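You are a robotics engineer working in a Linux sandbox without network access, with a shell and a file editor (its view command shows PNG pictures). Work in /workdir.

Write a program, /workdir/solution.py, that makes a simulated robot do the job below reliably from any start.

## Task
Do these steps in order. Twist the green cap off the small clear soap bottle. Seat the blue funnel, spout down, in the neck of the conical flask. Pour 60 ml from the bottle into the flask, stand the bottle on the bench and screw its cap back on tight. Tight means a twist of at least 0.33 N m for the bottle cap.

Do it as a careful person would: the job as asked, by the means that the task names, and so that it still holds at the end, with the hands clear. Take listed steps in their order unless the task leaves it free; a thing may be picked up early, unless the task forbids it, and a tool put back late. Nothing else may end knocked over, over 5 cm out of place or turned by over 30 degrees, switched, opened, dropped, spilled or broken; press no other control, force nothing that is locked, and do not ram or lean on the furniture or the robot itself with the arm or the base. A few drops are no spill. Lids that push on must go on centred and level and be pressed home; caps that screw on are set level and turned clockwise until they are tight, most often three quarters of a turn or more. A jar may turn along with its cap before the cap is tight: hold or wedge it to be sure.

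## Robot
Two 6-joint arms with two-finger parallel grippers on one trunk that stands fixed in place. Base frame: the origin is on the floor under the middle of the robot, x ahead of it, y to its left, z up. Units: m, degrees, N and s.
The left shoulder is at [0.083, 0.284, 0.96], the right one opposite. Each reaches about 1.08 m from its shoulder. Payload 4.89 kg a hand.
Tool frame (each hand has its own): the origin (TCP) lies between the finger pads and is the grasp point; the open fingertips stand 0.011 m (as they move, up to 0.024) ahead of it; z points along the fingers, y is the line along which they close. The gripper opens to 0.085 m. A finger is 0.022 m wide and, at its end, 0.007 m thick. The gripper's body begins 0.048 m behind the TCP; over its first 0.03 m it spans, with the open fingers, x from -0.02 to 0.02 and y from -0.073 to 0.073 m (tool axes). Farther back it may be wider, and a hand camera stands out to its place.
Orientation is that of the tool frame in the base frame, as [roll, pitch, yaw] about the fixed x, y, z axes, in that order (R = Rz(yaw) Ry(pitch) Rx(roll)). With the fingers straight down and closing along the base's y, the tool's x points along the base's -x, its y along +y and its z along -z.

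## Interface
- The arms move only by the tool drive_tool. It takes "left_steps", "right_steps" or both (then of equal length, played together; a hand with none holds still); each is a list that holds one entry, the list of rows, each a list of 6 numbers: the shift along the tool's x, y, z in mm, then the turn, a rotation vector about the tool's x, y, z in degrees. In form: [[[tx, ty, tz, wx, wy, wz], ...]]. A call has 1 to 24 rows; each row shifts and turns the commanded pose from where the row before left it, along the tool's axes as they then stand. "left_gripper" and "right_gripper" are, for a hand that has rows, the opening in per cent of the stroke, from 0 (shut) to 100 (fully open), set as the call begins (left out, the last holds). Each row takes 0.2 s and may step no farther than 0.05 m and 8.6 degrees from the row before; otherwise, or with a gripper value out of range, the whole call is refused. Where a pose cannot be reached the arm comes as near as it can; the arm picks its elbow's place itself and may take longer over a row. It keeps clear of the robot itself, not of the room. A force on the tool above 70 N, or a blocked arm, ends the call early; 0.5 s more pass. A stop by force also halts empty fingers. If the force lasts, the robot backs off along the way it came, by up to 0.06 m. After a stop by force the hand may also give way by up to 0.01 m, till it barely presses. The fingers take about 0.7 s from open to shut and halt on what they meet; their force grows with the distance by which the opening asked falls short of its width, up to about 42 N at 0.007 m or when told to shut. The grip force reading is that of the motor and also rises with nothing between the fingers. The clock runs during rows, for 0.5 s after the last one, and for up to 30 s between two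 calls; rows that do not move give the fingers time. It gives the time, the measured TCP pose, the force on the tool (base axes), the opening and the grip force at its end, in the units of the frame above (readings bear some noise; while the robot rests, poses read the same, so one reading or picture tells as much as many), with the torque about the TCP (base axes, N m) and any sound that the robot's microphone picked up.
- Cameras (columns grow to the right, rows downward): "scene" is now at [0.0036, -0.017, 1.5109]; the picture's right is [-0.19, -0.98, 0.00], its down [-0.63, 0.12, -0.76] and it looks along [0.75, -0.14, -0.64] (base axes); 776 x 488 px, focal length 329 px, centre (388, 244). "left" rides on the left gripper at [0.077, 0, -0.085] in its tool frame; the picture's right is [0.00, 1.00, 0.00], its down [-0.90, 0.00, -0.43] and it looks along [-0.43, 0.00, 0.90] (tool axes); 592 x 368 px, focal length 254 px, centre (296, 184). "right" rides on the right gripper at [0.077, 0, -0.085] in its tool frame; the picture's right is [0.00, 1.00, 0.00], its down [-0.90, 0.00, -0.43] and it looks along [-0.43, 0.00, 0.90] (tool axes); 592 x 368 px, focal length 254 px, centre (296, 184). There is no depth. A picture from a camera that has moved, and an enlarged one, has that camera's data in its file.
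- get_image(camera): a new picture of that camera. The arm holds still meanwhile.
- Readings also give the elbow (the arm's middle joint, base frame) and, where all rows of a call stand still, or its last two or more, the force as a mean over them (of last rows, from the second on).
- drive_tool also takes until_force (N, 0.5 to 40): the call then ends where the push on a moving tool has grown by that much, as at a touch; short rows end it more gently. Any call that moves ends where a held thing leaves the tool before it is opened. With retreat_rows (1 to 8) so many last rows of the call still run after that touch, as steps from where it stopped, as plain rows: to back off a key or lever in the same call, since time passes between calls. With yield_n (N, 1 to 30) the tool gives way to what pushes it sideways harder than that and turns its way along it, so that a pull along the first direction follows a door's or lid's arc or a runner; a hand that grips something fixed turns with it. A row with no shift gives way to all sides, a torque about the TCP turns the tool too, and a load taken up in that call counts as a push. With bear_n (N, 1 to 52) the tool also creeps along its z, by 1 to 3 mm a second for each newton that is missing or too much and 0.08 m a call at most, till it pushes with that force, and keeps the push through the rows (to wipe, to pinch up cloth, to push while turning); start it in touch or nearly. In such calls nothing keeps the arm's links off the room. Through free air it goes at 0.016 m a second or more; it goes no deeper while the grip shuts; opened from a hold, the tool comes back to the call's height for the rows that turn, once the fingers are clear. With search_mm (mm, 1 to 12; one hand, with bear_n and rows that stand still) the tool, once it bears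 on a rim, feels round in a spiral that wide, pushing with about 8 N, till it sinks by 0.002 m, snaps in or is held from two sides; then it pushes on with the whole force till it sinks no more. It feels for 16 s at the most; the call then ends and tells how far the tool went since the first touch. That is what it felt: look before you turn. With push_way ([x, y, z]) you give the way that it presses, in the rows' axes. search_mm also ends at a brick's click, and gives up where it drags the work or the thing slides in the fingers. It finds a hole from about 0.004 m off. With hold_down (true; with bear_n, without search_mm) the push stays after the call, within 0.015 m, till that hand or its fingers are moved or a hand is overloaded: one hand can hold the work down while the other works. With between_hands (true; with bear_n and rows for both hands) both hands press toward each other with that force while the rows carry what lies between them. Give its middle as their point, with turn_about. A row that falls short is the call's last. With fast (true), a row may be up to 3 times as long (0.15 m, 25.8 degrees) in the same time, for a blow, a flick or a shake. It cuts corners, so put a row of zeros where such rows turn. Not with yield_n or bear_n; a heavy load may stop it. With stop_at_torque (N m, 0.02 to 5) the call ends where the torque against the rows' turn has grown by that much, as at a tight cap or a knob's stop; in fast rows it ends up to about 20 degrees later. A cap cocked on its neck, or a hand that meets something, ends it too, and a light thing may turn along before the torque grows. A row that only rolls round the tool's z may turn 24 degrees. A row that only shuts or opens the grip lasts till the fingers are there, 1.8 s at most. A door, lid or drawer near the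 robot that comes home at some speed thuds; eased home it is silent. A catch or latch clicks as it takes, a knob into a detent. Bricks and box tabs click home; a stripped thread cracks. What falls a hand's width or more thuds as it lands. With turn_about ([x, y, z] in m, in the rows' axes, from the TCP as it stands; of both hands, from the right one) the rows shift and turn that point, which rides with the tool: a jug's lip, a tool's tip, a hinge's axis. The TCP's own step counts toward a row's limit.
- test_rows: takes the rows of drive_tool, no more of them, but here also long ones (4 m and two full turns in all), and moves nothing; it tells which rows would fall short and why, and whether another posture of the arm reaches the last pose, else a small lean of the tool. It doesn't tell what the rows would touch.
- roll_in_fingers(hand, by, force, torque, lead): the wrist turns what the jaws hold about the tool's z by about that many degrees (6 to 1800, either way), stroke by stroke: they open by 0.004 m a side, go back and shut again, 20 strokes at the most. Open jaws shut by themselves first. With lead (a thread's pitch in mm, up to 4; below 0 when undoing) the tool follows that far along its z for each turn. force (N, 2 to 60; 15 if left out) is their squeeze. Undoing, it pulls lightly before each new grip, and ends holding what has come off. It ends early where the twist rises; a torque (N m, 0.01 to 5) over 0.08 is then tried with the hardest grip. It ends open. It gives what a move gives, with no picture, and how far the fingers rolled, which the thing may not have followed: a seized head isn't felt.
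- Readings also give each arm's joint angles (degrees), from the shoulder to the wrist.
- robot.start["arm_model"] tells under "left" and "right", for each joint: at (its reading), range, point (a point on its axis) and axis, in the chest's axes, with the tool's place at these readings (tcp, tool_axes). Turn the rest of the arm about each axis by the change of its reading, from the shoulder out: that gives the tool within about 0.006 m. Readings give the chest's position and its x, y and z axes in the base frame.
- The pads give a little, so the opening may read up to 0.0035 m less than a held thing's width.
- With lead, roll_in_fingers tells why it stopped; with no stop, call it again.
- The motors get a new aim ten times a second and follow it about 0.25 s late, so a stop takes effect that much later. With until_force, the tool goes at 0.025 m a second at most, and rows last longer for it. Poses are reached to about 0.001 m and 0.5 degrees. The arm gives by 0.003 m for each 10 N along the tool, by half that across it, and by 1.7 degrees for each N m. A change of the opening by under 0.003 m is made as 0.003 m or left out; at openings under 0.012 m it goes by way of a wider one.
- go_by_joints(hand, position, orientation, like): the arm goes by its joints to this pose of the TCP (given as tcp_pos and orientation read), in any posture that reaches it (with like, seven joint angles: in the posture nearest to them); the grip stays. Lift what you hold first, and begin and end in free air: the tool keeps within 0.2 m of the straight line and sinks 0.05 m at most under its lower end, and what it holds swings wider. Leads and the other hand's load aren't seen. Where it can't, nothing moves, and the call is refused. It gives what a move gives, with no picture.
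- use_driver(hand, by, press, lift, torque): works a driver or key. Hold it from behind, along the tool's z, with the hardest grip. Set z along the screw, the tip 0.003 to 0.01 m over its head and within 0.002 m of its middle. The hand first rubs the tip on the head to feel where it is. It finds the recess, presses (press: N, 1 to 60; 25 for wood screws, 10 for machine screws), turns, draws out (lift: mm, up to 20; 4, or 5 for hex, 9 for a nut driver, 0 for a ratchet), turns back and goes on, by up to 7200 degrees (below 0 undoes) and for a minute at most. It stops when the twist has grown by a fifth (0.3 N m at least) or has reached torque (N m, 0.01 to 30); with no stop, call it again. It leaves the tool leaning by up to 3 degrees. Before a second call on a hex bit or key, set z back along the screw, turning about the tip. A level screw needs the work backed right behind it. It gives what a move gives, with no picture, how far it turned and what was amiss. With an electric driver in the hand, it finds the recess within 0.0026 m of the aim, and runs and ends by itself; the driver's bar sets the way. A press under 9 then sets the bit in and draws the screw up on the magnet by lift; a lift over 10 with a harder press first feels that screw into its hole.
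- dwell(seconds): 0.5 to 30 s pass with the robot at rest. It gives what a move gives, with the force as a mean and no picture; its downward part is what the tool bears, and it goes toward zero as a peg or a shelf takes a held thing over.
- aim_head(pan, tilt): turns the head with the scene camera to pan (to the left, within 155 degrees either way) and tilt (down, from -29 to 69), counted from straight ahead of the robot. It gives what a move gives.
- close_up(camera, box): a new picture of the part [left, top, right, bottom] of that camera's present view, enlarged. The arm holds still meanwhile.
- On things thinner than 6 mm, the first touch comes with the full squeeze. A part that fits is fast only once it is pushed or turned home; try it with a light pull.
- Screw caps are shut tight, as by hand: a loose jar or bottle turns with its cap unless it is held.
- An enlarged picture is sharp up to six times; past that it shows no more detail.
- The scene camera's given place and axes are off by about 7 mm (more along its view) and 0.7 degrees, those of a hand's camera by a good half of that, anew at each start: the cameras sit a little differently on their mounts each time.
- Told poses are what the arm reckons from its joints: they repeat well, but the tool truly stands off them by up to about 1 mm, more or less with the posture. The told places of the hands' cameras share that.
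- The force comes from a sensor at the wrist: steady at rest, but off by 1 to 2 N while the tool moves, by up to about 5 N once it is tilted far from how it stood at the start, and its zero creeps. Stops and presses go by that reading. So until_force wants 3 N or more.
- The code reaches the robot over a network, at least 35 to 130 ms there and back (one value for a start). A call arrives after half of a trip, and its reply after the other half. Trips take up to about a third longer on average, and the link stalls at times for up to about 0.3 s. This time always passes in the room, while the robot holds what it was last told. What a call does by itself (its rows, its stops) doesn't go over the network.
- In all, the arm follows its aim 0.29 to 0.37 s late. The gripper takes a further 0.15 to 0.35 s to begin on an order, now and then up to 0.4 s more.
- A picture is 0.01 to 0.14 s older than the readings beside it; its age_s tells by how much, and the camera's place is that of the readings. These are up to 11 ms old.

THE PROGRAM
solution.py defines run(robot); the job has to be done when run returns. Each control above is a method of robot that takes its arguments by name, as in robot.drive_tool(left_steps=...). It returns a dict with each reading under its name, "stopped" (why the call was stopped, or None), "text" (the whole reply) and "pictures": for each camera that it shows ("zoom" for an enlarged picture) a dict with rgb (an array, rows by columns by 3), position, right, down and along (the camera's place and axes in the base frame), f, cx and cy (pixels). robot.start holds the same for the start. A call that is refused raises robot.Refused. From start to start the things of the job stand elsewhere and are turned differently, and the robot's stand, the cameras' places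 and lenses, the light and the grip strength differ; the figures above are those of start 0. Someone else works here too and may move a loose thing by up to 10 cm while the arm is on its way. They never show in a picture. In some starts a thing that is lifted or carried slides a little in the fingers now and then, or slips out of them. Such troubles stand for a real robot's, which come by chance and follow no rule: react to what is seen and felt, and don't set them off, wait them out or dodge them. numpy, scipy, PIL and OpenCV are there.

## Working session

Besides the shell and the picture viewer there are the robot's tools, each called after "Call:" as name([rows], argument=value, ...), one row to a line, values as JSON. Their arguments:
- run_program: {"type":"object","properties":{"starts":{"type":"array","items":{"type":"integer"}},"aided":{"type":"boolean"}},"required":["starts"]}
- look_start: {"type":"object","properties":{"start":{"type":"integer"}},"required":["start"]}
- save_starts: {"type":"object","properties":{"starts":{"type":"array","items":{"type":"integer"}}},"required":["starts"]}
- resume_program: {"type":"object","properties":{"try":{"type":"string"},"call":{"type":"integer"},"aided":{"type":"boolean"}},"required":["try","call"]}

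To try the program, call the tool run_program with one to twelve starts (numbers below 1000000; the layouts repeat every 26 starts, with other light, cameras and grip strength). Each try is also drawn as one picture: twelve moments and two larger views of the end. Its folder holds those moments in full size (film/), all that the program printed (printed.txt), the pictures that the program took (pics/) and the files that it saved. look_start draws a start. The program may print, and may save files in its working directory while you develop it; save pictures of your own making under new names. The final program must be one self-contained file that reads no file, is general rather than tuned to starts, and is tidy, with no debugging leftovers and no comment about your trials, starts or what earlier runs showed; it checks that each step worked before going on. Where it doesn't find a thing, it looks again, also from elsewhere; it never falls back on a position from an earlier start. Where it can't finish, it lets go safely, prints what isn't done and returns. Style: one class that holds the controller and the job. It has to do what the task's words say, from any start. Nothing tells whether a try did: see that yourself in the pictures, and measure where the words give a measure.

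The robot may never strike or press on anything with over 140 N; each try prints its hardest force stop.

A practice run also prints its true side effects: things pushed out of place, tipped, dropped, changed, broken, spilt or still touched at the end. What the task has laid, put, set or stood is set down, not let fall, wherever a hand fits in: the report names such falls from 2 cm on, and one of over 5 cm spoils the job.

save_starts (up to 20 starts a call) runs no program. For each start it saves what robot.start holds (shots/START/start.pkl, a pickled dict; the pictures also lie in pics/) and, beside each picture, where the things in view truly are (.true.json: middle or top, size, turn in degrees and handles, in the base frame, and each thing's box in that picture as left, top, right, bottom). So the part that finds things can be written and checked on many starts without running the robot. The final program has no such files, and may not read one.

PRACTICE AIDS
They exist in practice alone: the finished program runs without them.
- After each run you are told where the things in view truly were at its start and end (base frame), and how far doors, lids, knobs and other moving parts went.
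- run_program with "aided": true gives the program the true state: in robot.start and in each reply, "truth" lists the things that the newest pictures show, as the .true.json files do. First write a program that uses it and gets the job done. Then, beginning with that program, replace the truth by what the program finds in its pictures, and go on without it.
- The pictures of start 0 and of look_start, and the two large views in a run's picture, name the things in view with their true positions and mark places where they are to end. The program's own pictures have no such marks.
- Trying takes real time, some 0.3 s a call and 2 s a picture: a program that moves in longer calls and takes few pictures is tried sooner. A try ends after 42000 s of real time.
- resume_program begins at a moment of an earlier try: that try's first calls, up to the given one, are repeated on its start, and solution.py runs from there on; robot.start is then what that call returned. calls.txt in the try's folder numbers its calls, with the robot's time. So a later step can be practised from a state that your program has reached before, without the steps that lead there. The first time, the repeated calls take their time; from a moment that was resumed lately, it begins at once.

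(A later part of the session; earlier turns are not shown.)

```bash
cd /workdir; sed -n 860,1290p job.py
```

```text
        """Measures how a thing lies in a hand, where it may have slid and swung between the pads."""
        name = self.held[hand].name
        views = self.views_of(name, self.mount, 0.012)
        if not views:
            return False
        origin, axis = self.where(name)
        p, R = self.pose(hand)
        swings = [(abs(swing), self.turn(R[:, 1], swing)) for swing in range(-20, 21, 2)]
        guesses = [(0.004 * swing, p + turned @ (origin - p), turned @ axis) for swing, turned in swings]
        best = self.likeliest(name, views, guesses, self.grid(8, 0, 8) * 0.002 @ R.T, 0.002, 5)
        *found, share = self.refine(name, views, *best[1:], 0.002, 1.5)
        self.note('examine', name, (R.T @ (found[0] - origin)).round(4), round(self.angle(axis, found[1]), 1), round(best[0], 2))
        if share > 0.4:
            self.put(name, *found)
        return share > 0.4

    def perched(self, name, origin, axis, rise):
        """Measures a thing that should sit on another, perhaps askew or up to `rise` too high. None if it is not there."""
        with self.supposing():
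            self.things[name] = (origin, axis)
            views = self.views_of(name, self.mount, 0.016)
        if not views:
            return None
        pivot = origin + axis * SHAPES[name][-1][1] / 2
        leans = [(np.hypot(x, y), self.turn([x, y, 1e-6], np.hypot(x, y))) for x, y, _ in self.grid(2, 2, 0) * 6]
        guesses = [(0.003 * lean, pivot + turned @ (origin - pivot), turned @ axis) for lean, turned in leans]
        best = self.likeliest(name, views, guesses, self.grid(3, 3, 1 + round(rise / 0.004)) * 0.002 + rise / 2 * UP, 0.002, 3)
        *found, share = self.refine(name, views, *best[1:], 0.002, 2)
        return found if share > 0.5 else None

    def hollow(self, views, origin, axis):
        """Whether the cap's open end is the one that this axis points to: it shows a light rim round a dark inside."""
        view = max(views, key=lambda v: abs(self.unit(v.eye - origin) @ axis))
        facing = (view.eye - origin) @ axis > 0
        x, y, _ = self.frame(axis, view.eye - origin).T
        around = np.radians(np.linspace(-70, 70, 15))[:, None, None]
        rings = origin + 0.017 * facing * axis + np.arange(0.012, 0.0185, 0.0005)[:, None] * (np.cos(around) * x + np.sin(around) * y)
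        dark = np.median(map_coordinates(view.tints[DARK], self.project(view, rings).T[::-1] - 0.5, order=1, mode='nearest'), axis=1)
        self.note('hollow', view.name, facing, dark.round(1))
        return (np.median(dark[:7]) - dark[8:].min() > 2.5) == facing

    def trace(self, name, cameras):
        """Searches the bench for a thing that may lie in any way, and notes how it lies."""
        for camera in sorted(cameras, key='scene'.__ne__):
            view = self.overview() if camera == 'scene' else self.picture(camera)
            tiles = [tile for tile in self.grid(2, 4, 0) * 0.12 + [self.edge + 0.27, 0, BENCH]
                     if np.all(abs(self.project(view, tile) - view.centre) < view.size * 0.6)]
            found = [self.likeliest(name, [view], [(0, *rest) for rest in self.resting(name, tile)], self.grid(15, 15, 0) * 0.004, 0.004)
                     for tile in tiles]
            for _, *rest in sorted(found, key=lambda item: -item[0])[:3]:
                self.things[name] = rest
                views = self.views_of(name, self.mount, 0.015)
                if not views:
                    continue
                guesses = [(0, *rest) for rest in self.resting(name, self.middle(name))]
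                _, *rest = self.likeliest(name, views, guesses, self.grid(7, 7, 0) * 0.002, 0.002)
                origin, axis, share = self.refine(name, views, *rest, 0.002, 4)
                if share > 0.55:
                    if abs(axis[2]) > 0.9:
                        origin, axis = np.r_[origin[:2], rest[0][2]], rest[1]
                    if name == 'cap' and self.hollow(views, origin, axis):
                        origin, axis = origin + 0.017 * axis, -axis
                    self.things[name] = (origin, axis)
                    if axis[2] < 0.9:
                        self.fallen[name] = (origin[2] - BENCH, axis)
                    return True
        return False

    def retrieve(self, name):
        """Finds out where and how a thing has come to rest that got away from a hand."""
        self.fallen.pop(name, None)
        self.doubt.pop(name, None)
        self.things[name] = self.standing(name, self.where(name)[0])
        if name not in LYING:
            return self.locate(name)
        if name == 'cap':
            found = self.perched(name, self.locate('bottle') + CAP_SEAT * UP, UP, 0.016)
            if found:
                self.fallen[name] = (found[0][2] - BENCH, UP)
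                self.things[name] = (found[0], UP)
        else:
            found = self.seated = self.perched(name, self.locate('flask') + FUNNEL_SEAT * UP, -UP, 0) is not None
        if not found and not any(self.trace(name, cameras) for cameras in self.vantages(self.middle(name))):
            raise RuntimeError(f'the {name} was not found again')

    # ------------------------------------------------------------------ picking and placing

    def choose(self, hand, flip, options, skip=(), width=None):
        """Of (cost, poses) options, the one with the most clearance for its cost, as (merit, poses)."""
        best = (-1, None)
        for cost, poses in sorted(options, key=lambda option: option[0]):
            if ROOMY - cost <= best[0]:
                break
            room = self.room(hand, poses, flip, skip, width)
            if room > 0.004:
                descent = self.line(hand, poses[0], self.cruise(hand, *poses[0], flip), flip, step=0.05)
                room = min(room, ROOMY, self.room(hand, descent, flip, skip, width))
                stretch = max(0, 25 - min(self.posture(hand, p, R, flip).joints[3] for p, R in poses))
                if room > 0.004 and room - cost - 0.0005 * stretch > best[0]:
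                    best = (room - cost - 0.0005 * stretch, poses)
        return best

    @staticmethod
    def run_in(p, R, length):
        return [(p - back * R[:, 2], R) for back in (length, length / 2, 0)]

    def bottle_grasp(self, hand, origin, height=STEADY_GRIP):
        """Level fingers round the bottle's body."""
        p = np.r_[origin[:2], BENCH + height]
        options = []
        for swing in range(-72, 73, 6):
            R = self.aim(self.bearing(hand, p) + swing, 7, 180)
            options += [(0.0001 * abs(swing) + 0.15 * (0.07 - length), self.run_in(p - 0.006 * R[:, 2], R, length))
                        for length in (0.07, 0.02)]
        return self.choose(hand, -1, options, ('bottle', 'arm'), 0.085)

    def cap_grasp(self, hand, origin, facing=None):
        """Upright fingers round the cap, with the camera looking toward `facing` if that can be."""
        p = origin + CAP_GRIP * UP
        facing = self.bearing(hand, p) if facing is None else facing
        options = [(0.0001 * abs(swing), self.run_in(p, self.aim(facing + swing, 90), 0.06)) for swing in range(-90, 91, 15)]
        return self.choose(hand, 1, options, ('cap', 'bottle', 'arm') if origin[2] > BENCH + 0.1 else ('cap', 'arm'), 0.06)

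    def slanting_grasp(self, hand, name, origin):
        """Slanting fingers round the slim end of a thing: the funnel's spout, a neck or the cap."""
        origin, axis = self.standing(name, origin)
        heading = np.degrees(np.arctan2(axis[1], axis[0]))
        if abs(axis[2]) > 0.9:
            height, back, pitches = {'funnel': (0.103, 0.005, (45, 55, 35)), 'bottle': (0.135, 0.009, (45, 55, 35)),
                                     'flask': (0.12, 0.005, (45, 55, 35)), 'cap': (0.017, 0.013, (55, 65))}[name]
            p = np.r_[origin[:2], BENCH + height]
            ways = [(0.0001 * abs(swing), self.bearing(hand, p) + swing, pitch) for swing in range(-70, 71, 10) for pitch in pitches]
        elif name == 'funnel':
            p, back, ways = origin + 0.09 * axis, 0.013, [(0, heading + 180, pitch) for pitch in (50, 60, 70, 80)]
        else:
            p, back, ways = origin + 0.007 * axis, 0.014, [(0, heading, pitch) for pitch in (55, 70, 88)]
        options = []
        for cost, azimuth, pitch in ways:
            for roll in (0,) if name == 'funnel' and axis[2] > 0.9 else (0, 180):
                R = self.aim(azimuth, pitch, roll)
                options.append((cost + 0.0003 * abs(pitch - ways[0][2]) + 0.00002 * roll, self.run_in(p - back * R[:, 2], R, 0.07)))
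        return self.choose(hand, 1, options, (name, self.mark(name), 'arm'), 0.06)

    def reach_for(self, hand, name, flip, grasp_at, opening):
        """Brings the open fingers round a resting thing, and looks again at each stage in case something was moved."""
        if self.flip(hand) != flip:
            self.park(hand, flip)
        for _ in range(5):
            planned = self.where(name)[0]
            poses = grasp_at(planned)[1]
            if poses is None:
                raise RuntimeError(f'no room for the {hand} hand at the {name}')
            for stage, (p, R) in enumerate((self.cruise(hand, *poses[0]), poses[0], poses[-1])):
                shift, here = self.where(name)[0] - planned, self.pose(hand)
                if stage == 0:
                    self.travel(hand, p, R, opening)
                    if self.review(name, planned):
                        break
                elif stage == 1 and norm(p - poses[-1][0]) > 0.05:
                    self.go(hand, p + shift, R)
                elif self.go(hand, p + shift, R, step=0.005, until_force=4):
                    self.go(hand, *here)
                    self.locate(name, hand)
                    break
                at = self.pose(hand)[0]
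                if norm(self.locate(name, hand) - planned) > 0.012 or norm(self.pose(hand)[0] - at) > 0.01:
                    break
            else:
                return self.trim(hand, p + self.where(name)[0] - planned, R)
        raise RuntimeError(f'the {hand} hand did not get to the {name}')

    def holding(self, hand, origin, axis, toward):
        """The tool pose that puts the load at a place, with the fingers pointing as near `toward` as can be."""
        load = self.held[hand]
        R = self.frame(axis, toward) @ self.frame(load.axis, UP if abs(load.axis[2]) < 0.95 else AHEAD).T
        return origin - R @ load.origin, R

    def touch_down(self, hand, p, R, spare=0.006):
        """Lowers the load slowly to a pose, and a little beyond, until it is borne."""
        if not self.go(hand, p + 0.004 * UP, R, step=0.003, until_force=4):
            if not self.go(hand, p - spare * UP, R, step=0.001, until_force=4):
                raise RuntimeError(f'the {self.held[hand].name} found nothing to rest on')
        return self.pose(hand)[0][2] - p[2]

    def free_spots(self, name, distances, near):
        """Spots on the bare front of the bench, first those that are near and keep these distances from other things."""
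        spots = np.mgrid[0.06:0.36:0.02, -0.4:0.4:0.02, 0:1].reshape(3, -1).T + [self.edge, 0, BENCH]
        spots = np.vstack([np.r_[near[:2], BENCH], spots])
        crowding = np.maximum(self.edge + 0.055 - spots[:, 0], 0)
        for other in self.things:
            if other != name:
                crowding += np.maximum(distances[other] - norm((spots - self.where(other)[0])[:, :2], axis=1), 0)
        if self.machine is not None:
            crowding += np.maximum(0.12 - norm(np.maximum(self.machine - spots[:, :2], 0), axis=1), 0)
        order = np.argsort(norm((spots - near)[:, :2], axis=1) + 8 * crowding)
        return spots[order[(crowding[order] < 0.06) & (spots[order, 0] > self.edge + 0.05)]]

    @contextmanager
    def supposing(self):
        """Lets a plan be tried on a changed world, which is put back afterwards."""
        kept = dict(self.things), dict(self.held), dict(self.read), self.seated
        try:
            yield
        finally:
            self.things, self.held, self.read, self.seated = kept

    def pretend_to_steady(self, hand, spot):
        """Within `supposing`: the bottle stands at a spot and this hand holds it."""
        self.held = dict.fromkeys(SIDE)
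        self.things['bottle'] = (spot, UP)
        p, R = self.bottle_grasp(hand, spot)[1][-1]
        self.held[hand] = SimpleNamespace(name='bottle', origin=R.T @ (spot - p), axis=R.T @ UP)
        self.read = {**self.read, hand + '_tcp_pos': p, hand + '_joint angles': self.posture(hand, p, R, -1).joints,
                     hand + '_orientation': Rotation.from_matrix(R).as_euler('xyz', degrees=True)}

    def stand(self, hand, spot, anyhow=False):
        """Stands the held thing on the bench, or lays it there if any way will do, and keeps hold of it."""
        name = self.held[hand].name
        upright = abs(self.held[hand].axis[2]) > 0.95
        options = []
        for origin, axis in self.resting(name, spot)[:None if anyhow else 1]:
            for swing in range(-72, 73, 6) if abs(axis[2]) > 0.9 else (0,):
                toward = self.level(self.bearing(hand, spot) + swing + 180 * upright) if abs(axis[2]) > 0.9 else -UP
                p, R = self.holding(hand, origin, axis, toward)
                options.append((0.0001 * abs(swing) + 0.005 * (1 - axis[2]), [(p + 0.025 * UP, R), (p, R)]))
        poses = self.choose(hand, self.flip(hand), options, ('arm',), 0.085)[1]
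        if poses is None:
            raise RuntimeError(f'no room to stand the {name}')
        load, (p, R) = self.held[hand], poses[-1]
        origin, axis = p + R @ load.origin, R @ load.axis
        self.travel(hand, *self.cruise(hand, *poses[0]))
        if self.review(name, spot) and self.room(hand, poses, skip=('arm',), width=0.085) < 0.008:
            raise RuntimeError(f'the place for the {name} is no longer free')
        self.go(hand, *poses[0])
        self.examine(hand)
        self.touch_down(hand, *self.holding(hand, origin, axis, R[:, 0 if abs(load.axis[2]) > 0.95 else 2]), 0.015)

    def release(self, hand):
        """Lets go of a thing that stands on the bench and leaves it."""
        name = self.held[hand].name
        self.let_go(hand, 100)
        self.things[name] = self.standing(name, self.where(name)[0])
        self.park(hand)

    def fetch(self, name, *spots):
        """Brings a thing that is awkward to get at to the best of some spots, held by its top."""
        origin = self.where(name)[0]
        hand, spot = max(((hand, spot) for hand in SIDE if not self.held[hand] for spot in spots),
                         key=lambda way: min(self.slanting_grasp(way[0], name, at)[0] for at in (origin, way[1])))
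        if not self.held[OTHER[hand]]:
            self.park(OTHER[hand])
        self.reach_for(hand, name, 1, lambda at: self.slanting_grasp(hand, name, at), 70)
        self.take(hand, name, 0.024, 0.04)
        self.stand(hand, spot)
        self.release(hand)

    # ------------------------------------------------------------------ the bottle and its cap

    def holder_of(self, name):
        return next((hand for hand, load in self.held.items() if load and load.name == name), None)

    def work_spot(self, holder):
        """Where the bottle can stand so that both hands get at it and it is out of the way, as (merit, spot)."""
        spots = self.free_spots('bottle', {'flask': 0.19, 'funnel': 0.17, 'cap': 0.13 * (not self.capped)}, self.things['bottle'][0])
        spots = spots[norm((spots - self.base(OTHER[holder]))[:, :2], axis=1) < 0.86]
        best = (-1, None)
        with self.supposing():
            self.held = dict.fromkeys(SIDE)
            for spot in spots[:80]:
                self.things['bottle'] = (spot, UP)
                merit = self.bottle_grasp(holder, spot)[0]
                if merit > best[0]:
                    merit = min(merit, self.cap_grasp(OTHER[holder], spot + CAP_SEAT * UP)[0])
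                if merit > best[0] and not self.seated:
                    merit = min(merit, self.slanting_grasp(self.funnel_hands()[0], 'funnel', self.where('funnel')[0])[0] + 0.008)
                if merit > best[0]:
                    best = (merit, spot)
                if best[0] > ROOMY - 0.008:
                    break
        return best

    def holder_merit(self, hand):
        """How well a hand suits the holding of the bottle, in view of all that is still to be done."""
        origin = self.things['bottle'][0]
        merit, spot = self.work_spot(hand)
        if spot is None:
            return -2
        with self.supposing():
            self.held = dict.fromkeys(SIDE)
            merit += max(self.bottle_grasp(hand, origin)[0], -0.01) - 0.05 * norm(spot - origin)
            if not self.seated:
                self.seated = True
                merit += self.pouring_merit(hand)
            elif not self.capped:
                self.pretend_to_steady(hand, spot)
                merit += max(self.cap_grasp(OTHER[hand], self.where('cap')[0])[0], -0.03)
        return merit

    def hold_bottle(self, hand, height):
        if self.bottle_grasp(hand, self.where('bottle')[0], height)[0] < 0.006:
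            self.fetch('bottle', self.work_spot(hand)[1])
        self.reach_for(hand, 'bottle', -1, lambda at: self.bottle_grasp(hand, at, height), 100)
        self.take(hand, 'bottle', 0.055, 0.064)

    def steady_bottle(self, holder):
        """Gets the bottle held upright on the bench where the other hand reaches its cap."""
        self.hold_bottle(holder, STEADY_GRIP)
        origin = self.where('bottle')[0]
        if not self.seated or self.cap_grasp(OTHER[holder], origin + CAP_SEAT * UP)[0] < 0.012:
            spot = self.work_spot(holder)[1]
            if norm(origin - spot) > 0.005:
                self.stand(holder, spot)

    def share_out(self):
        """Which hand is to hold the bottle, and which to turn its cap."""
        self.locate('bottle')
        merit, holder = max((self.holder_merit(hand), hand) for hand in SIDE)
        if merit < -1.5:
            raise RuntimeError('no free place for the bottle')
        return holder, OTHER[holder]

    def stand_bottle(self):
        """Leaves the bottle standing on the bench, if a hand has it."""
        hand = self.holder_of('bottle')
        if hand:
            if self.where('bottle')[0][2] > BENCH + 0.006:
                spot = self.work_spot(max(SIDE, key=self.holder_merit))[1]
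                self.stand(hand, self.things['bottle'][0] if spot is None else spot)
            self.release(hand)

    def unscrew(self, capper):
        """Twists the cap off the held bottle and lifts it clear."""
        self.reach_for(capper, 'cap', 1, lambda at: self.cap_grasp(capper, at), 70)
        replies = (self.call('roll_in_fingers', hand=capper, by=-900, force=40, lead=-THREAD) for _ in range(3))
        if not any('come off' in str(reply['stopped']) for reply in replies):
            raise RuntimeError('the cap did not come off')
        p = self.pose(capper)[0]
        self.capped = False
        self.things['cap'] = (p - CAP_GRIP * UP, UP)
        self.take(capper, 'cap', 0.032, 0.04)
        if self.go(capper, p + 0.035 * UP, step=0.005, until_force=8):
            self.let_go(capper, 70)
            self.capped = True
            raise RuntimeError('the cap still hangs on its thread')

    def uncap(self):
        if self.capped:
            holder, capper = self.share_out()
            self.steady_bottle(holder)
            self.unscrew(capper)
            self.leave_cap(capper)
            self.stand_bottle()

    def cap_spot(self, hand):
        """A free spot for the cap that this hand reaches from above."""
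        near = self.where('bottle')[0] - 0.1 * SIDE[hand] * LEFT
        spots = self.free_spots('cap', {'bottle': 0.16, 'flask': 0.17, 'funnel': 0.15}, near)
        for reach, merit in ((0.83, ROOMY - 0.01), (0.88, 0.012)):
            for spot in spots:
                if norm((spot - self.base(hand))[:2]) < reach and self.cap_grasp(hand, spot)[0] > merit:
                    return spot
        raise RuntimeError('no free place for the cap')

    def leave_cap(self, hand):
        """Stands the cap on the bench, open end down; if it is held by that end, the other hand takes it over first."""
        if self.held[hand].axis[2] > -0.7:
            hand = self.pass_cap(hand)
        self.stand(hand, self.cap_spot(hand))
        self.release(hand)

    def pass_cap(self, giver):
        taker = OTHER[giver]
        self.park(taker, 1)
        self.travel(giver, *self.holding(giver, np.array([0.62, 0, BENCH + 0.37]), -self.level(68 * SIDE[taker]), AHEAD))
        for back in (0.09, 0.04):
            self.examine(giver)
            origin, axis = self.where('cap')
            across = self.pose(giver)[1][:, 1]
            R = self.frame(-axis, -across * np.sign(across[2]))
            self.go(taker, origin + (CAP_GRIP + back) * axis, R, opening=60)
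        if not self.examine(giver):
            raise RuntimeError('the cap was not made out in the hand')
        origin, axis = self.where('cap')
        self.creep(taker, origin + CAP_GRIP * axis, self.frame(-axis, R[:, 0]), force=4)
        self.take(taker, 'cap', 0.032, 0.04)
        self.let_go(giver, 60)
        self.go(taker, self.pose(taker)[0] + 0.08 * axis)
        self.park(giver)
        return taker

    def pick_up_cap(self):
        """Picks up a cap that has fallen over, or back onto the neck."""
        def grasp(hand, at):
            return self.cap_grasp(hand, at) if self.where('cap')[1][2] > 0.9 else self.slanting_grasp(hand, 'cap', at)

        hand = max(SIDE, key=lambda h: grasp(h, self.where('cap')[0])[0])
        self.reach_for(hand, 'cap', 1, lambda at: grasp(hand, at), 70)
        self.take(hand, 'cap', 0.032, 0.04)

    # ------------------------------------------------------------------ the funnel

    def funnel_hands(self):
        """Which hand picks the funnel up, and which takes it over and seats it."""
        flask, funnel = self.where('flask')[0], self.where('funnel')[0]
        far = {hand: max(norm((funnel - self.base(hand))[:2]), norm((flask - self.base(OTHER[hand]))[:2]) - 0.05) for hand in SIDE}
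        picker = 'right' if far['right'] < max(far['left'], 1.03) else 'left'
        return picker, OTHER[picker]

    def pinch(self, hand, around):
        """Poses that lead the fingers along the funnel's wall onto its rim, `around` degrees from its nearest side."""
        origin, axis = self.where('funnel')
        outward = self.turn(axis, around) @ self.frame(axis, -AHEAD if self.holder_of('funnel') else UP)[:, 0]
        R = self.frame(np.cos(np.radians(PINCH)) * axis - np.sin(np.radians(PINCH)) * outward,
                       np.cross(axis, outward) * -SIDE[hand])
        return self.run_in(origin + 0.0555 * outward + 0.005 * R[:, 2], R, 0.075)

    def rim_grasp(self, hand, tab):
        """The best pinch on the funnel's rim that keeps away from its tab, as (merit, poses)."""
        origin, axis = self.where('funnel')
        options = [(0.0002 * abs(around), self.pinch(hand, around)) for around in range(-60, 61, 10)]
        options = [(cost, poses) for cost, poses in options
                   if tab is None or self.angle(self.frame(axis, poses[-1][0] - origin)[:, 0], tab) > 35]
        return self.choose(hand, 1, options, ('funnel',), 0.04)

    def find_tab(self, view):
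        """The way from the funnel's axis to the tab on its rim, or None if it does not show."""
        origin, axis = self.where('funnel')
        best, most = None, 0.5
        for around in range(0, 360, 4):
            outward = self.turn(axis, around) @ self.frame(axis, -AHEAD)[:, 0]
            along = np.cross(axis, outward)
```

```bash
cd /workdir; sed -n 1290,1720p job.py
```

```text
            along = np.cross(axis, outward)
            spots = [origin + r * outward + t * along for r in (0.063, 0.068, 0.073) for t in (-0.004, 0.004, -0.018, 0.018)]
            pixels = self.project(view, np.array(spots))
            blue = map_coordinates(view.tints[BLUE], pixels.T[::-1] - 0.5, order=1, cval=np.nan).reshape(3, 2, 2)
            contrast = np.min(blue[:, 0].min(1) - blue[:, 1].max(1))
            if contrast > most:
                best, most = outward, contrast
        self.note('tab', best, most)
        return best

    def hand_over(self, picker, seater):
        """Turns the funnel's mouth to the other hand, which pinches its rim."""
        axis = -SIDE[picker] * LEFT
        self.travel(picker, *self.holding(picker, np.array([max(0.74, self.edge + 0.12), 0, BENCH + 0.28]), axis, self.aim(0, 30)[:, 2]))
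        self.examine(picker)
        p, R = self.pinch(seater, 0)[0]
        self.travel(seater, p - 0.05 * R[:, 2], R, 100)
        if not self.examine(picker):
            raise RuntimeError('the funnel was not made out in the hand')
        axis = self.where('funnel')[1]
        poses = self.rim_grasp(seater, self.find_tab(self.picture(seater)))[1]
        if poses is None:
            raise RuntimeError('no room to take the funnel over')
        self.go(seater, *poses[0], opening=40)
        self.creep(seater, *poses[-1], force=4)
        self.take(seater, 'funnel', 0, 0.012)
        self.let_go(picker, 60)
        p, R = self.pose(picker)
        self.go(picker, p + 0.04 * axis - 0.05 * R[:, 2])

    def seat_pose(self, hand, azimuth, lift=0.0, lean=0):
        """The tool pose that has the funnel `lift` short of its seat, its axis leaning through the flask's mouth."""
        axis = self.turn(self.level(azimuth - 90), lean * min(lift / 0.08, 1)) @ -UP
        mouth = self.where('flask')[0] + 0.135 * UP
        return self.holding(hand, mouth - (FUNNEL_SEAT - 0.135 + lift) * axis, axis, self.level(azimuth))

    def seat_way(self, hand):
        """The best way to bring the funnel into the flask, as (merit, azimuth, lean)."""
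        bearing = self.bearing(hand, self.where('flask')[0])
        best = (-1, None, None)
        for lean in (0, 14):
            for swing in sorted(range(-80, 81, 10), key=abs):
                poses = [self.seat_pose(hand, bearing + swing, lift, lean) for lift in (0.085, 0.04, 0)]
                poses.append(self.run_in(*poses[-1], 0.05)[0])
                merit = self.choose(hand, 1, [(0.0001 * abs(swing) + 0.0002 * lean, poses)], ('flask', 'arm'), 0.03)[0]
                if merit > best[0]:
                    best = (merit, bearing + swing, lean)
        return best

    def pick_up_funnel(self):
        """Gets the funnel pinched by its rim: straight from the bench if it lies that way, else by way of the other hand."""
        for hand in SIDE:
            self.park(hand, 1)
        self.locate('flask')
        self.locate('funnel')
        picker, seater = self.funnel_hands()
        if 'funnel' in self.fallen:
            tab = self.find_tab(self.close_up('scene', self.middle('funnel'), 0.11))
            if self.rim_grasp(seater, tab)[0] > 0.01:
                self.reach_for(seater, 'funnel', 1, lambda at: self.rim_grasp(seater, tab), 40)
                return self.take(seater, 'funnel', 0, 0.012)
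        if self.slanting_grasp(picker, 'funnel', self.where('funnel')[0])[1] is None:
            picker, seater = seater, picker
        self.reach_for(picker, 'funnel', 1, lambda at: self.slanting_grasp(picker, 'funnel', at), 70)
        self.take(picker, 'funnel', 0.008, 0.022)
        self.hand_over(picker, seater)

    def seat_funnel(self):
        if not self.seated:
            hand = self.holder_of('funnel')
            if hand is None:
                self.pick_up_funnel()
            elif self.held[hand].axis[2] < 0.5:
                self.hand_over(hand, OTHER[hand])
            self.lower_funnel(self.holder_of('funnel'))
        self.locate('flask')
        origin, axis = self.where('funnel')
        found = self.perched('funnel', origin, axis, 0)
        self.note('seated', found and (found[0] - origin, self.angle(found[1], axis)))
        if found is None or abs(found[0][2] - origin[2]) > 0.006:
            self.things['funnel'] = (origin, axis)
            self.seated = False
            self.astray.add('funnel')
            raise RuntimeError('the funnel does not sit in the flask')
        self.tab = self.find_tab(self.close_up('scene', origin, 0.09))

    def lower_funnel(self, hand):
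        """Lets the pinched funnel down into the flask's neck and leaves it there."""
        self.examine(hand)
        self.park(OTHER[hand])
        for _ in range(4):
            flask = self.locate('flask')
            _, azimuth, lean = self.seat_way(hand)
            if azimuth is None:
                self.move_flask()
                continue
            self.travel(hand, *self.seat_pose(hand, azimuth, 0.085, lean))
            if norm(self.locate('flask') - flask) < 0.012 and not self.review('flask', flask):
                break
        else:
            raise RuntimeError('the funnel did not get to the flask')
        self.examine(hand)
        self.go(hand, *self.seat_pose(hand, azimuth, 0.078, lean))
        way = [self.seat_pose(hand, azimuth, lift, lean) for lift in np.linspace(0.074, 0.01, 17)]
        p, R = self.seat_pose(hand, azimuth)
        if self.follow(hand, way, until_force=3):
            raise RuntimeError('the spout met the flask')
        early = self.touch_down(hand, p, R, 0.012)
        self.note('seat early', early)
        self.let_go(hand, 30)
        self.seated = True
        self.go(hand, self.pose(hand)[0] - 0.05 * R[:, 2], step=0.005)
        self.park(hand)

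    def move_flask(self):
        """Brings a flask that no hand can work at a little nearer."""
        near = self.where('flask')[0] - 0.04 * AHEAD
        self.fetch('flask', *self.free_spots('flask', {'bottle': 0.17, 'cap': 0.15, 'funnel': 0}, near)[:1])

    # ------------------------------------------------------------------ pouring

    def pour_pose(self, hand, azimuth, sense, tilt):
        """The tool pose that tips the bottle sideways by `tilt`. Its lip is then past the funnel's middle,
        so that what runs back along the neck still drips into the funnel."""
        way = self.level(azimuth + 90 * sense)
        tip = self.turn(np.cross(UP, way), tilt)
        steep = np.radians(np.clip(tilt, 45, 92))
        lip = self.where('funnel')[0] + (0.027 * np.sin(steep) + 0.09 * np.cos(steep)) * UP - 0.01 * self.level(azimuth)
        lip = lip + np.interp(tilt, (0, 40, 82), (-0.13, -0.06, 0.003)) * way
        return self.holding(hand, lip - tip @ (0.138 * UP + 0.0145 * way), tip @ UP, self.level(azimuth))

    def pour_way(self, hand):
        """The best way to pour with this hand, as (merit, azimuth, sense)."""
        bearing = self.bearing(hand, self.where('funnel')[0])
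        best = (-1, None, None)
        for swing in sorted(range(-60, 61, 10), key=abs):
            for sense in (SIDE[hand], -SIDE[hand]):
                poses = [self.pour_pose(hand, bearing + swing, sense, tilt) for tilt in (0, 20, 40, 55, 68, 80, 92, 104)]
                merit = self.choose(hand, -1, [(0.00005 * abs(swing), poses)], ('arm',), 0.06)[0]
                if merit > best[0]:
                    best = (merit, bearing + swing, sense)
        return best

    def gauge_pose(self, hand, busy):
        """A pose from which this hand's camera has a close, low view of the flask and is clear of the `busy` balls."""
        flask = self.where('flask')[0]
        options = []
        for distance, rise in ((0.26, 20), (0.34, 20), (0.45, 24), (0.6, 28)):
            for swing in range(-70, 71, 10):
                azimuth = self.bearing(hand, flask) + swing
                R = self.aim(azimuth, rise + 25)
                p = flask + 0.01 * UP - distance * self.aim(azimuth, rise)[:, 2] - R @ EYE
                swept = self.swept_balls(hand, [(p, R)], 1)
                behind = flask + 0.11 * self.level(azimuth)
                sight = flask + np.linspace(-0.2, 0.1, 20)[:, None] * self.level(azimuth)
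                if swept and self.apart(swept[0], busy) > 0.02 and self.gap('cap', sight).min() > 0.04 and (
                        self.machine is None or np.any(behind[:2] < self.machine - 0.02)):
                    options.append((0.00005 * abs(swing) + 0.04 * (distance - 0.26), [(p, R)]))
        poses = self.choose(hand, 1, options)[1]
        return poses[0] if poses else self.lookout(hand, 1)

    def gauge(self, camera):
        """How many ml the flask holds once the liquid has come to rest."""
        origin = self.where('flask')[0]
        readings = [np.nan]
        for _ in range(8):
            self.call('dwell', seconds=1.5)
            view = self.close_up(camera, origin + 0.015 * UP, 0.045)
            readings.append(self.read_level(view, origin) if view else np.nan)
            if abs(readings[-1] - readings[-2]) < 0.8:
                return readings[-1]
        raise RuntimeError('the level in the flask was not made out')

    def read_level(self, view, origin):
        """The ml in the flask, from the height of the liquid's far edge over the near edge of the floor."""
        near, across, _ = self.frame(UP, view.eye - origin).T
        radii, heights = np.array(FLASK_INSIDE[1:-1]).T
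        wide = int(4 * norm(view.eye - origin) / view.f / 0.0001)

        def darkening(side, radius, height):
            """How much darker the picture is just below each arc than just above it."""
            around = np.radians(np.linspace(-45, 45, 31))[:, None]
            arcs = origin + radius[:, None, None] * (side * np.cos(around) * near + np.sin(around) * across)
            pixels = self.project(view, arcs + height[:, None, None] * UP) - 0.5
            dark = np.median(map_coordinates(view.tints[WATERY], pixels.T[::-1], order=1, mode='nearest'), axis=0)
            return np.convolve(np.pad(dark, wide, 'edge'), np.r_[[-1] * wide, 0, [1] * wide] / wide, 'valid')

        floors = np.arange(0, 0.006, 0.0001)
        step = -darkening(1, np.full(len(floors), radii[0]), floors)
        self.note('floor', floors[step.argmax()], step.max().round(2))
        if step.max() < 1:
            return np.nan
        origin = origin + (floors[step.argmax()] - heights[0]) * UP
        levels = np.arange(heights[0], 0.032, 0.0001)
        radius = np.interp(levels, heights, radii)
        step = darkening(-1, radius, levels)
        self.note('level', levels[step.argmax()], step.max().round(2))
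        if step.max() < 1.1:
            return 0
        top = np.nonzero(step >= max(1.1, 0.6 * step.max()))[0][-1]
        first = max(top - 10, 0)
        level = levels[first + step[first:top + 1].argmax()] - MENISCUS
        return 1e6 * np.pi * 0.0001 * (radius[levels < level] ** 2).sum()

    @staticmethod
    def dose(top, rows):
        """The bottle's tilt, row by row, while it gives one dose."""
        return [*np.linspace(top - 15, top, 9)[1:], *[top] * rows, top - 5, top - 11, top - 17]

    def outflow(self, content, top, rows):
        """The ml that a dose gives. The lip is a weir: the flow grows with the square of the excess."""
        left = np.array(content, float)
        tilts = self.dose(top, rows)
        for tilt in np.interp(np.arange(0, len(tilts) - 1, 0.25), np.arange(len(tilts)), tilts):
            left = left - 0.05 * 0.0103 * np.maximum(left - np.interp(tilt, *CAPACITY.T), 0) ** 2
        return content - left

    def pouring_merit(self, hand):
        with self.supposing():
            self.held[hand] = SimpleNamespace(name='bottle', origin=0.006 * UP - POUR_GRIP * AHEAD, axis=AHEAD)
            return self.pour_way(hand)[0]

    def get_ready_to_pour(self):
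        """Brings the bottle upright beside the funnel and a camera to the flask. Gives the hand and its way to pour."""
        origin = self.locate('bottle')
        self.locate('flask')
        pourer = max(SIDE, key=lambda hand: self.pouring_merit(hand) + max(self.bottle_grasp(hand, origin, POUR_GRIP)[0], -0.02))
        watcher = OTHER[pourer]
        self.park(watcher, 1)
        self.hold_bottle(pourer, POUR_GRIP)
        for _ in range(4):
            flask = self.locate('flask')
            _, azimuth, sense = self.pour_way(pourer)
            if azimuth is None:
                raise RuntimeError('no room to pour')
            poses = [self.pour_pose(pourer, azimuth, sense, tilt) for tilt in (0, 25, 50, 75, 100)]
            self.travel(pourer, *poses[0])
            self.travel(watcher, *self.gauge_pose(watcher, self.swept_balls(pourer, poses, -1)[1]))
            if norm(self.locate('flask') - flask) < 0.012:
                return pourer, azimuth, sense
            self.park(watcher)
        raise RuntimeError('the flask does not stay put')

    def take_stock(self, camera):
        """Reads the flask, and works out from the doses given how full the bottle is: at most, while no level shows."""
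        now = self.gauge(camera)
        if self.doses:
            before = after = np.arange(30.0, 260)
            for dose in self.doses:
                after = after - self.outflow(after, *dose)
            self.content = np.interp(max(now - self.poured, 0.2) if now else PUDDLE, before - after, after)
        if now:
            self.poured, self.doses = now, []
        elif self.poured:
            raise RuntimeError('the level in the flask was lost from sight')
        self.note('STOCK', round(now, 1), 'content', round(self.content, 1))

    def next_dose(self):
        """The tilt and the rows to stay at it for a dose that surely gives no more than is missing."""
        missing = WANTED - self.poured
        share = max(0.8 * missing, min(missing, 5)) - PUDDLE * bool(self.doses)
        rows = 8 if share > 12 else 3
        tops = np.arange(66, 104, 0.1)
        return next((top for top in tops if self.outflow(self.content, top, rows) >= share), tops[-1]), rows

    def pour(self):
        """Pours in doses; after each, the level in the flask tells what is missing and how full the bottle is."""
        if self.poured > WANTED - 1.5:
            return
        pourer, azimuth, sense = self.get_ready_to_pour()

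        def tip(tilts):
            now = self.angle(self.where('bottle')[1], UP)
            lead = np.linspace(now, tilts[0], int(abs(tilts[0] - now) / 5.5) + 2)[1:-1]
            poses = [self.pour_pose(pourer, azimuth, sense, tilt) for tilt in (*lead, *tilts)]
            self.follow(pourer, self.line(pourer, self.pose(pourer), poses[0]) + poses[1:])

        try:
            for _ in range(14):
                self.take_stock(OTHER[pourer])
                if self.poured > WANTED - 1.5:
                    break
                self.examine(pourer)
                top, rows = self.next_dose()
                self.note('DOSE', round(top, 1), rows)
                if self.room(pourer, [self.pour_pose(pourer, azimuth, sense, top - less) for less in (0, 17)]) < 0.003:
                    raise RuntimeError('the bottle has slid too far in the fingers')
                tip([top - 15])
                self.doses.append((top, rows))
                tip(self.dose(top, rows))
            else:
                raise RuntimeError('the bottle gives too little')
        finally:
            if self.held[pourer]:
                tip([0])
        self.park(OTHER[pourer])

    # ------------------------------------------------------------------ closing the bottle

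    def set_cap(self, capper):
        """Lets the held cap down over the neck and leaves it there, loose."""
        origin = self.where('bottle')[0]
        poses = self.cap_grasp(capper, origin + CAP_SEAT * UP)[1]
        if poses is None:
            raise RuntimeError('no room over the bottle')
        facing = poses[-1][1][:, 0]
        self.travel(capper, *self.holding(capper, origin + 0.16 * UP, UP, facing))
        self.examine(capper)
        self.go(capper, *self.holding(capper, origin + 0.143 * UP, UP, facing), step=0.006, until_force=4)
        self.trim(capper, *self.holding(capper, origin + 0.143 * UP, UP, facing))
        p, R = self.holding(capper, origin + CAP_SEAT * UP, UP, facing)
        early = self.touch_down(capper, p, R)
        self.note('cap early', early)
        if early > 0.009:
            self.follow(capper, [self.pose(capper)] * 4, bear_n=8, search_mm=6)
            self.note('cap early', self.pose(capper)[0][2] - p[2])
        if self.pose(capper)[0][2] - p[2] > 0.009:
            raise RuntimeError('the cap did not go over the neck')
        self.let_go(capper, 60)
        self.capped = True

    def measure_cap(self):
        """The cap's middle as it sits on the bottle, how far above its tight seat it is, and its lean."""
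        origin, axis = self.where('cap')
        found, lean, share = self.refine('cap', self.views_of('cap', SIDE, 0.008), origin + 0.0015 * UP, UP, 0.003, 3)
        if share < 0.4:
            raise RuntimeError('the cap was not made out on the bottle')
        self.note('CAP', (found - origin).round(4), round(self.angle(lean, UP), 1))
        return found + 0.0085 * lean, found[2] - BENCH - CAP_SEAT, self.angle(lean, UP)

    def tighten(self, capper):
        p = self.measure_cap()[0] + (CAP_GRIP - 0.0085) * UP
        self.trim(capper, p, self.frame(-UP, self.pose(capper)[1][:, 0]))
        rolled = 0
        for _ in range(3):
            reply = self.call('roll_in_fingers', hand=capper, by=720, force=40, torque=TIGHT, lead=THREAD)
            rolled += reply['fingers rolled']
            if reply['stopped']:
                break
        self.fingers(capper, 70)
        self.go(capper, p + 0.05 * UP)
        if 'torque asked for' not in str(reply['stopped']):
            raise RuntimeError('the cap did not come tight')
        _, height, lean = self.measure_cap()
        if rolled < 150 or height > 0.005 or lean > 8:
            raise RuntimeError('the cap has jammed askew')
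        self.tight = True

    def recap(self):
        if not self.tight:
            self.locate('cap')
            holder, capper = self.share_out()
            with self.supposing():
                self.pretend_to_steady(holder, self.work_spot(holder)[1])
                spot = None if self.capped or self.cap_grasp(capper, self.where('cap')[0])[0] > 0.008 else self.cap_spot(capper)
            if spot is not None:
                self.fetch('cap', spot)
            self.steady_bottle(holder)
            if self.capped:
                self.unscrew(capper)
            else:
                self.reach_for(capper, 'cap', 1, lambda at: self.cap_grasp(capper, at), 70)
                self.take(capper, 'cap', 0.032, 0.04)
            self.set_cap(capper)
            self.tighten(capper)
            self.park(capper)
        self.stand_bottle()

    # ------------------------------------------------------------------ the job

    def recover(self):
        """Clears up after a mishap, so that the step can be begun anew."""
        self.call('dwell', seconds=1.5)
        if all(load and load.name == 'funnel' for load in self.held.values()):
            self.let_go(min(SIDE, key=lambda hand: self.held[hand].axis[2]), 60)
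        for hand in SIDE:
            if not self.held[hand]:
                self.fingers(hand, 100)
                self.park(hand)
        if self.holder_of('cap'):
            self.leave_cap(self.holder_of('cap'))
        self.stand_bottle()
        for name in sorted(self.astray):
            self.retrieve(name)
            self.astray.remove(name)
        if 'cap' in self.fallen:
            self.pick_up_cap()
            self.leave_cap(self.holder_of('cap'))

    def give_up(self):
        """Sets down whatever the hands hold and draws them back."""
        for hand, load in list(self.held.items()):
            try:
                if load and self.where(load.name)[0][2] > BENCH + 0.006:
                    # The funnel may have to be laid on its side, and then it rolls.
                    back = self.edge + (0.2 if load.name == 'funnel' else 0.08)
                    spots = self.free_spots(load.name, dict.fromkeys(SHAPES, 0.15), np.array([back, -0.3 * SIDE[hand], BENCH]))
                    self.stand(hand, spots[spots[:, 0] > back - 0.03][0], anyhow=True)
                if load:
                    self.release(hand)
                self.park(hand)
            except (RuntimeError, IndexError) as trouble:
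                print(f'The {hand} hand stays where it is: {trouble}.')

    def run(self):
        steps = [('find the things', self.survey), ('twist the cap off', self.uncap), ('seat the funnel', self.seat_funnel),
                 (f'pour {WANTED} ml', self.pour), ('stand the bottle', self.stand_bottle), ('screw the cap on', self.recap),
                 ('leave the funnel seated', self.seat_funnel)]
        for number, (what, step) in enumerate(steps):
            for attempt in range(7):
                try:
                    if attempt:
                        self.recover()
                    step()
                    break
                except RuntimeError as trouble:
                    print(f'Trying to {what}: {trouble}.')
            else:
                self.give_up()
                print('Not done: ' + '; '.join(what for what, _ in steps[number:]) + '.')
                return
        print(f'Done; the flask holds {self.poured:.0f} ml.')


def run(robot):
    SoapJob(robot).run()
```

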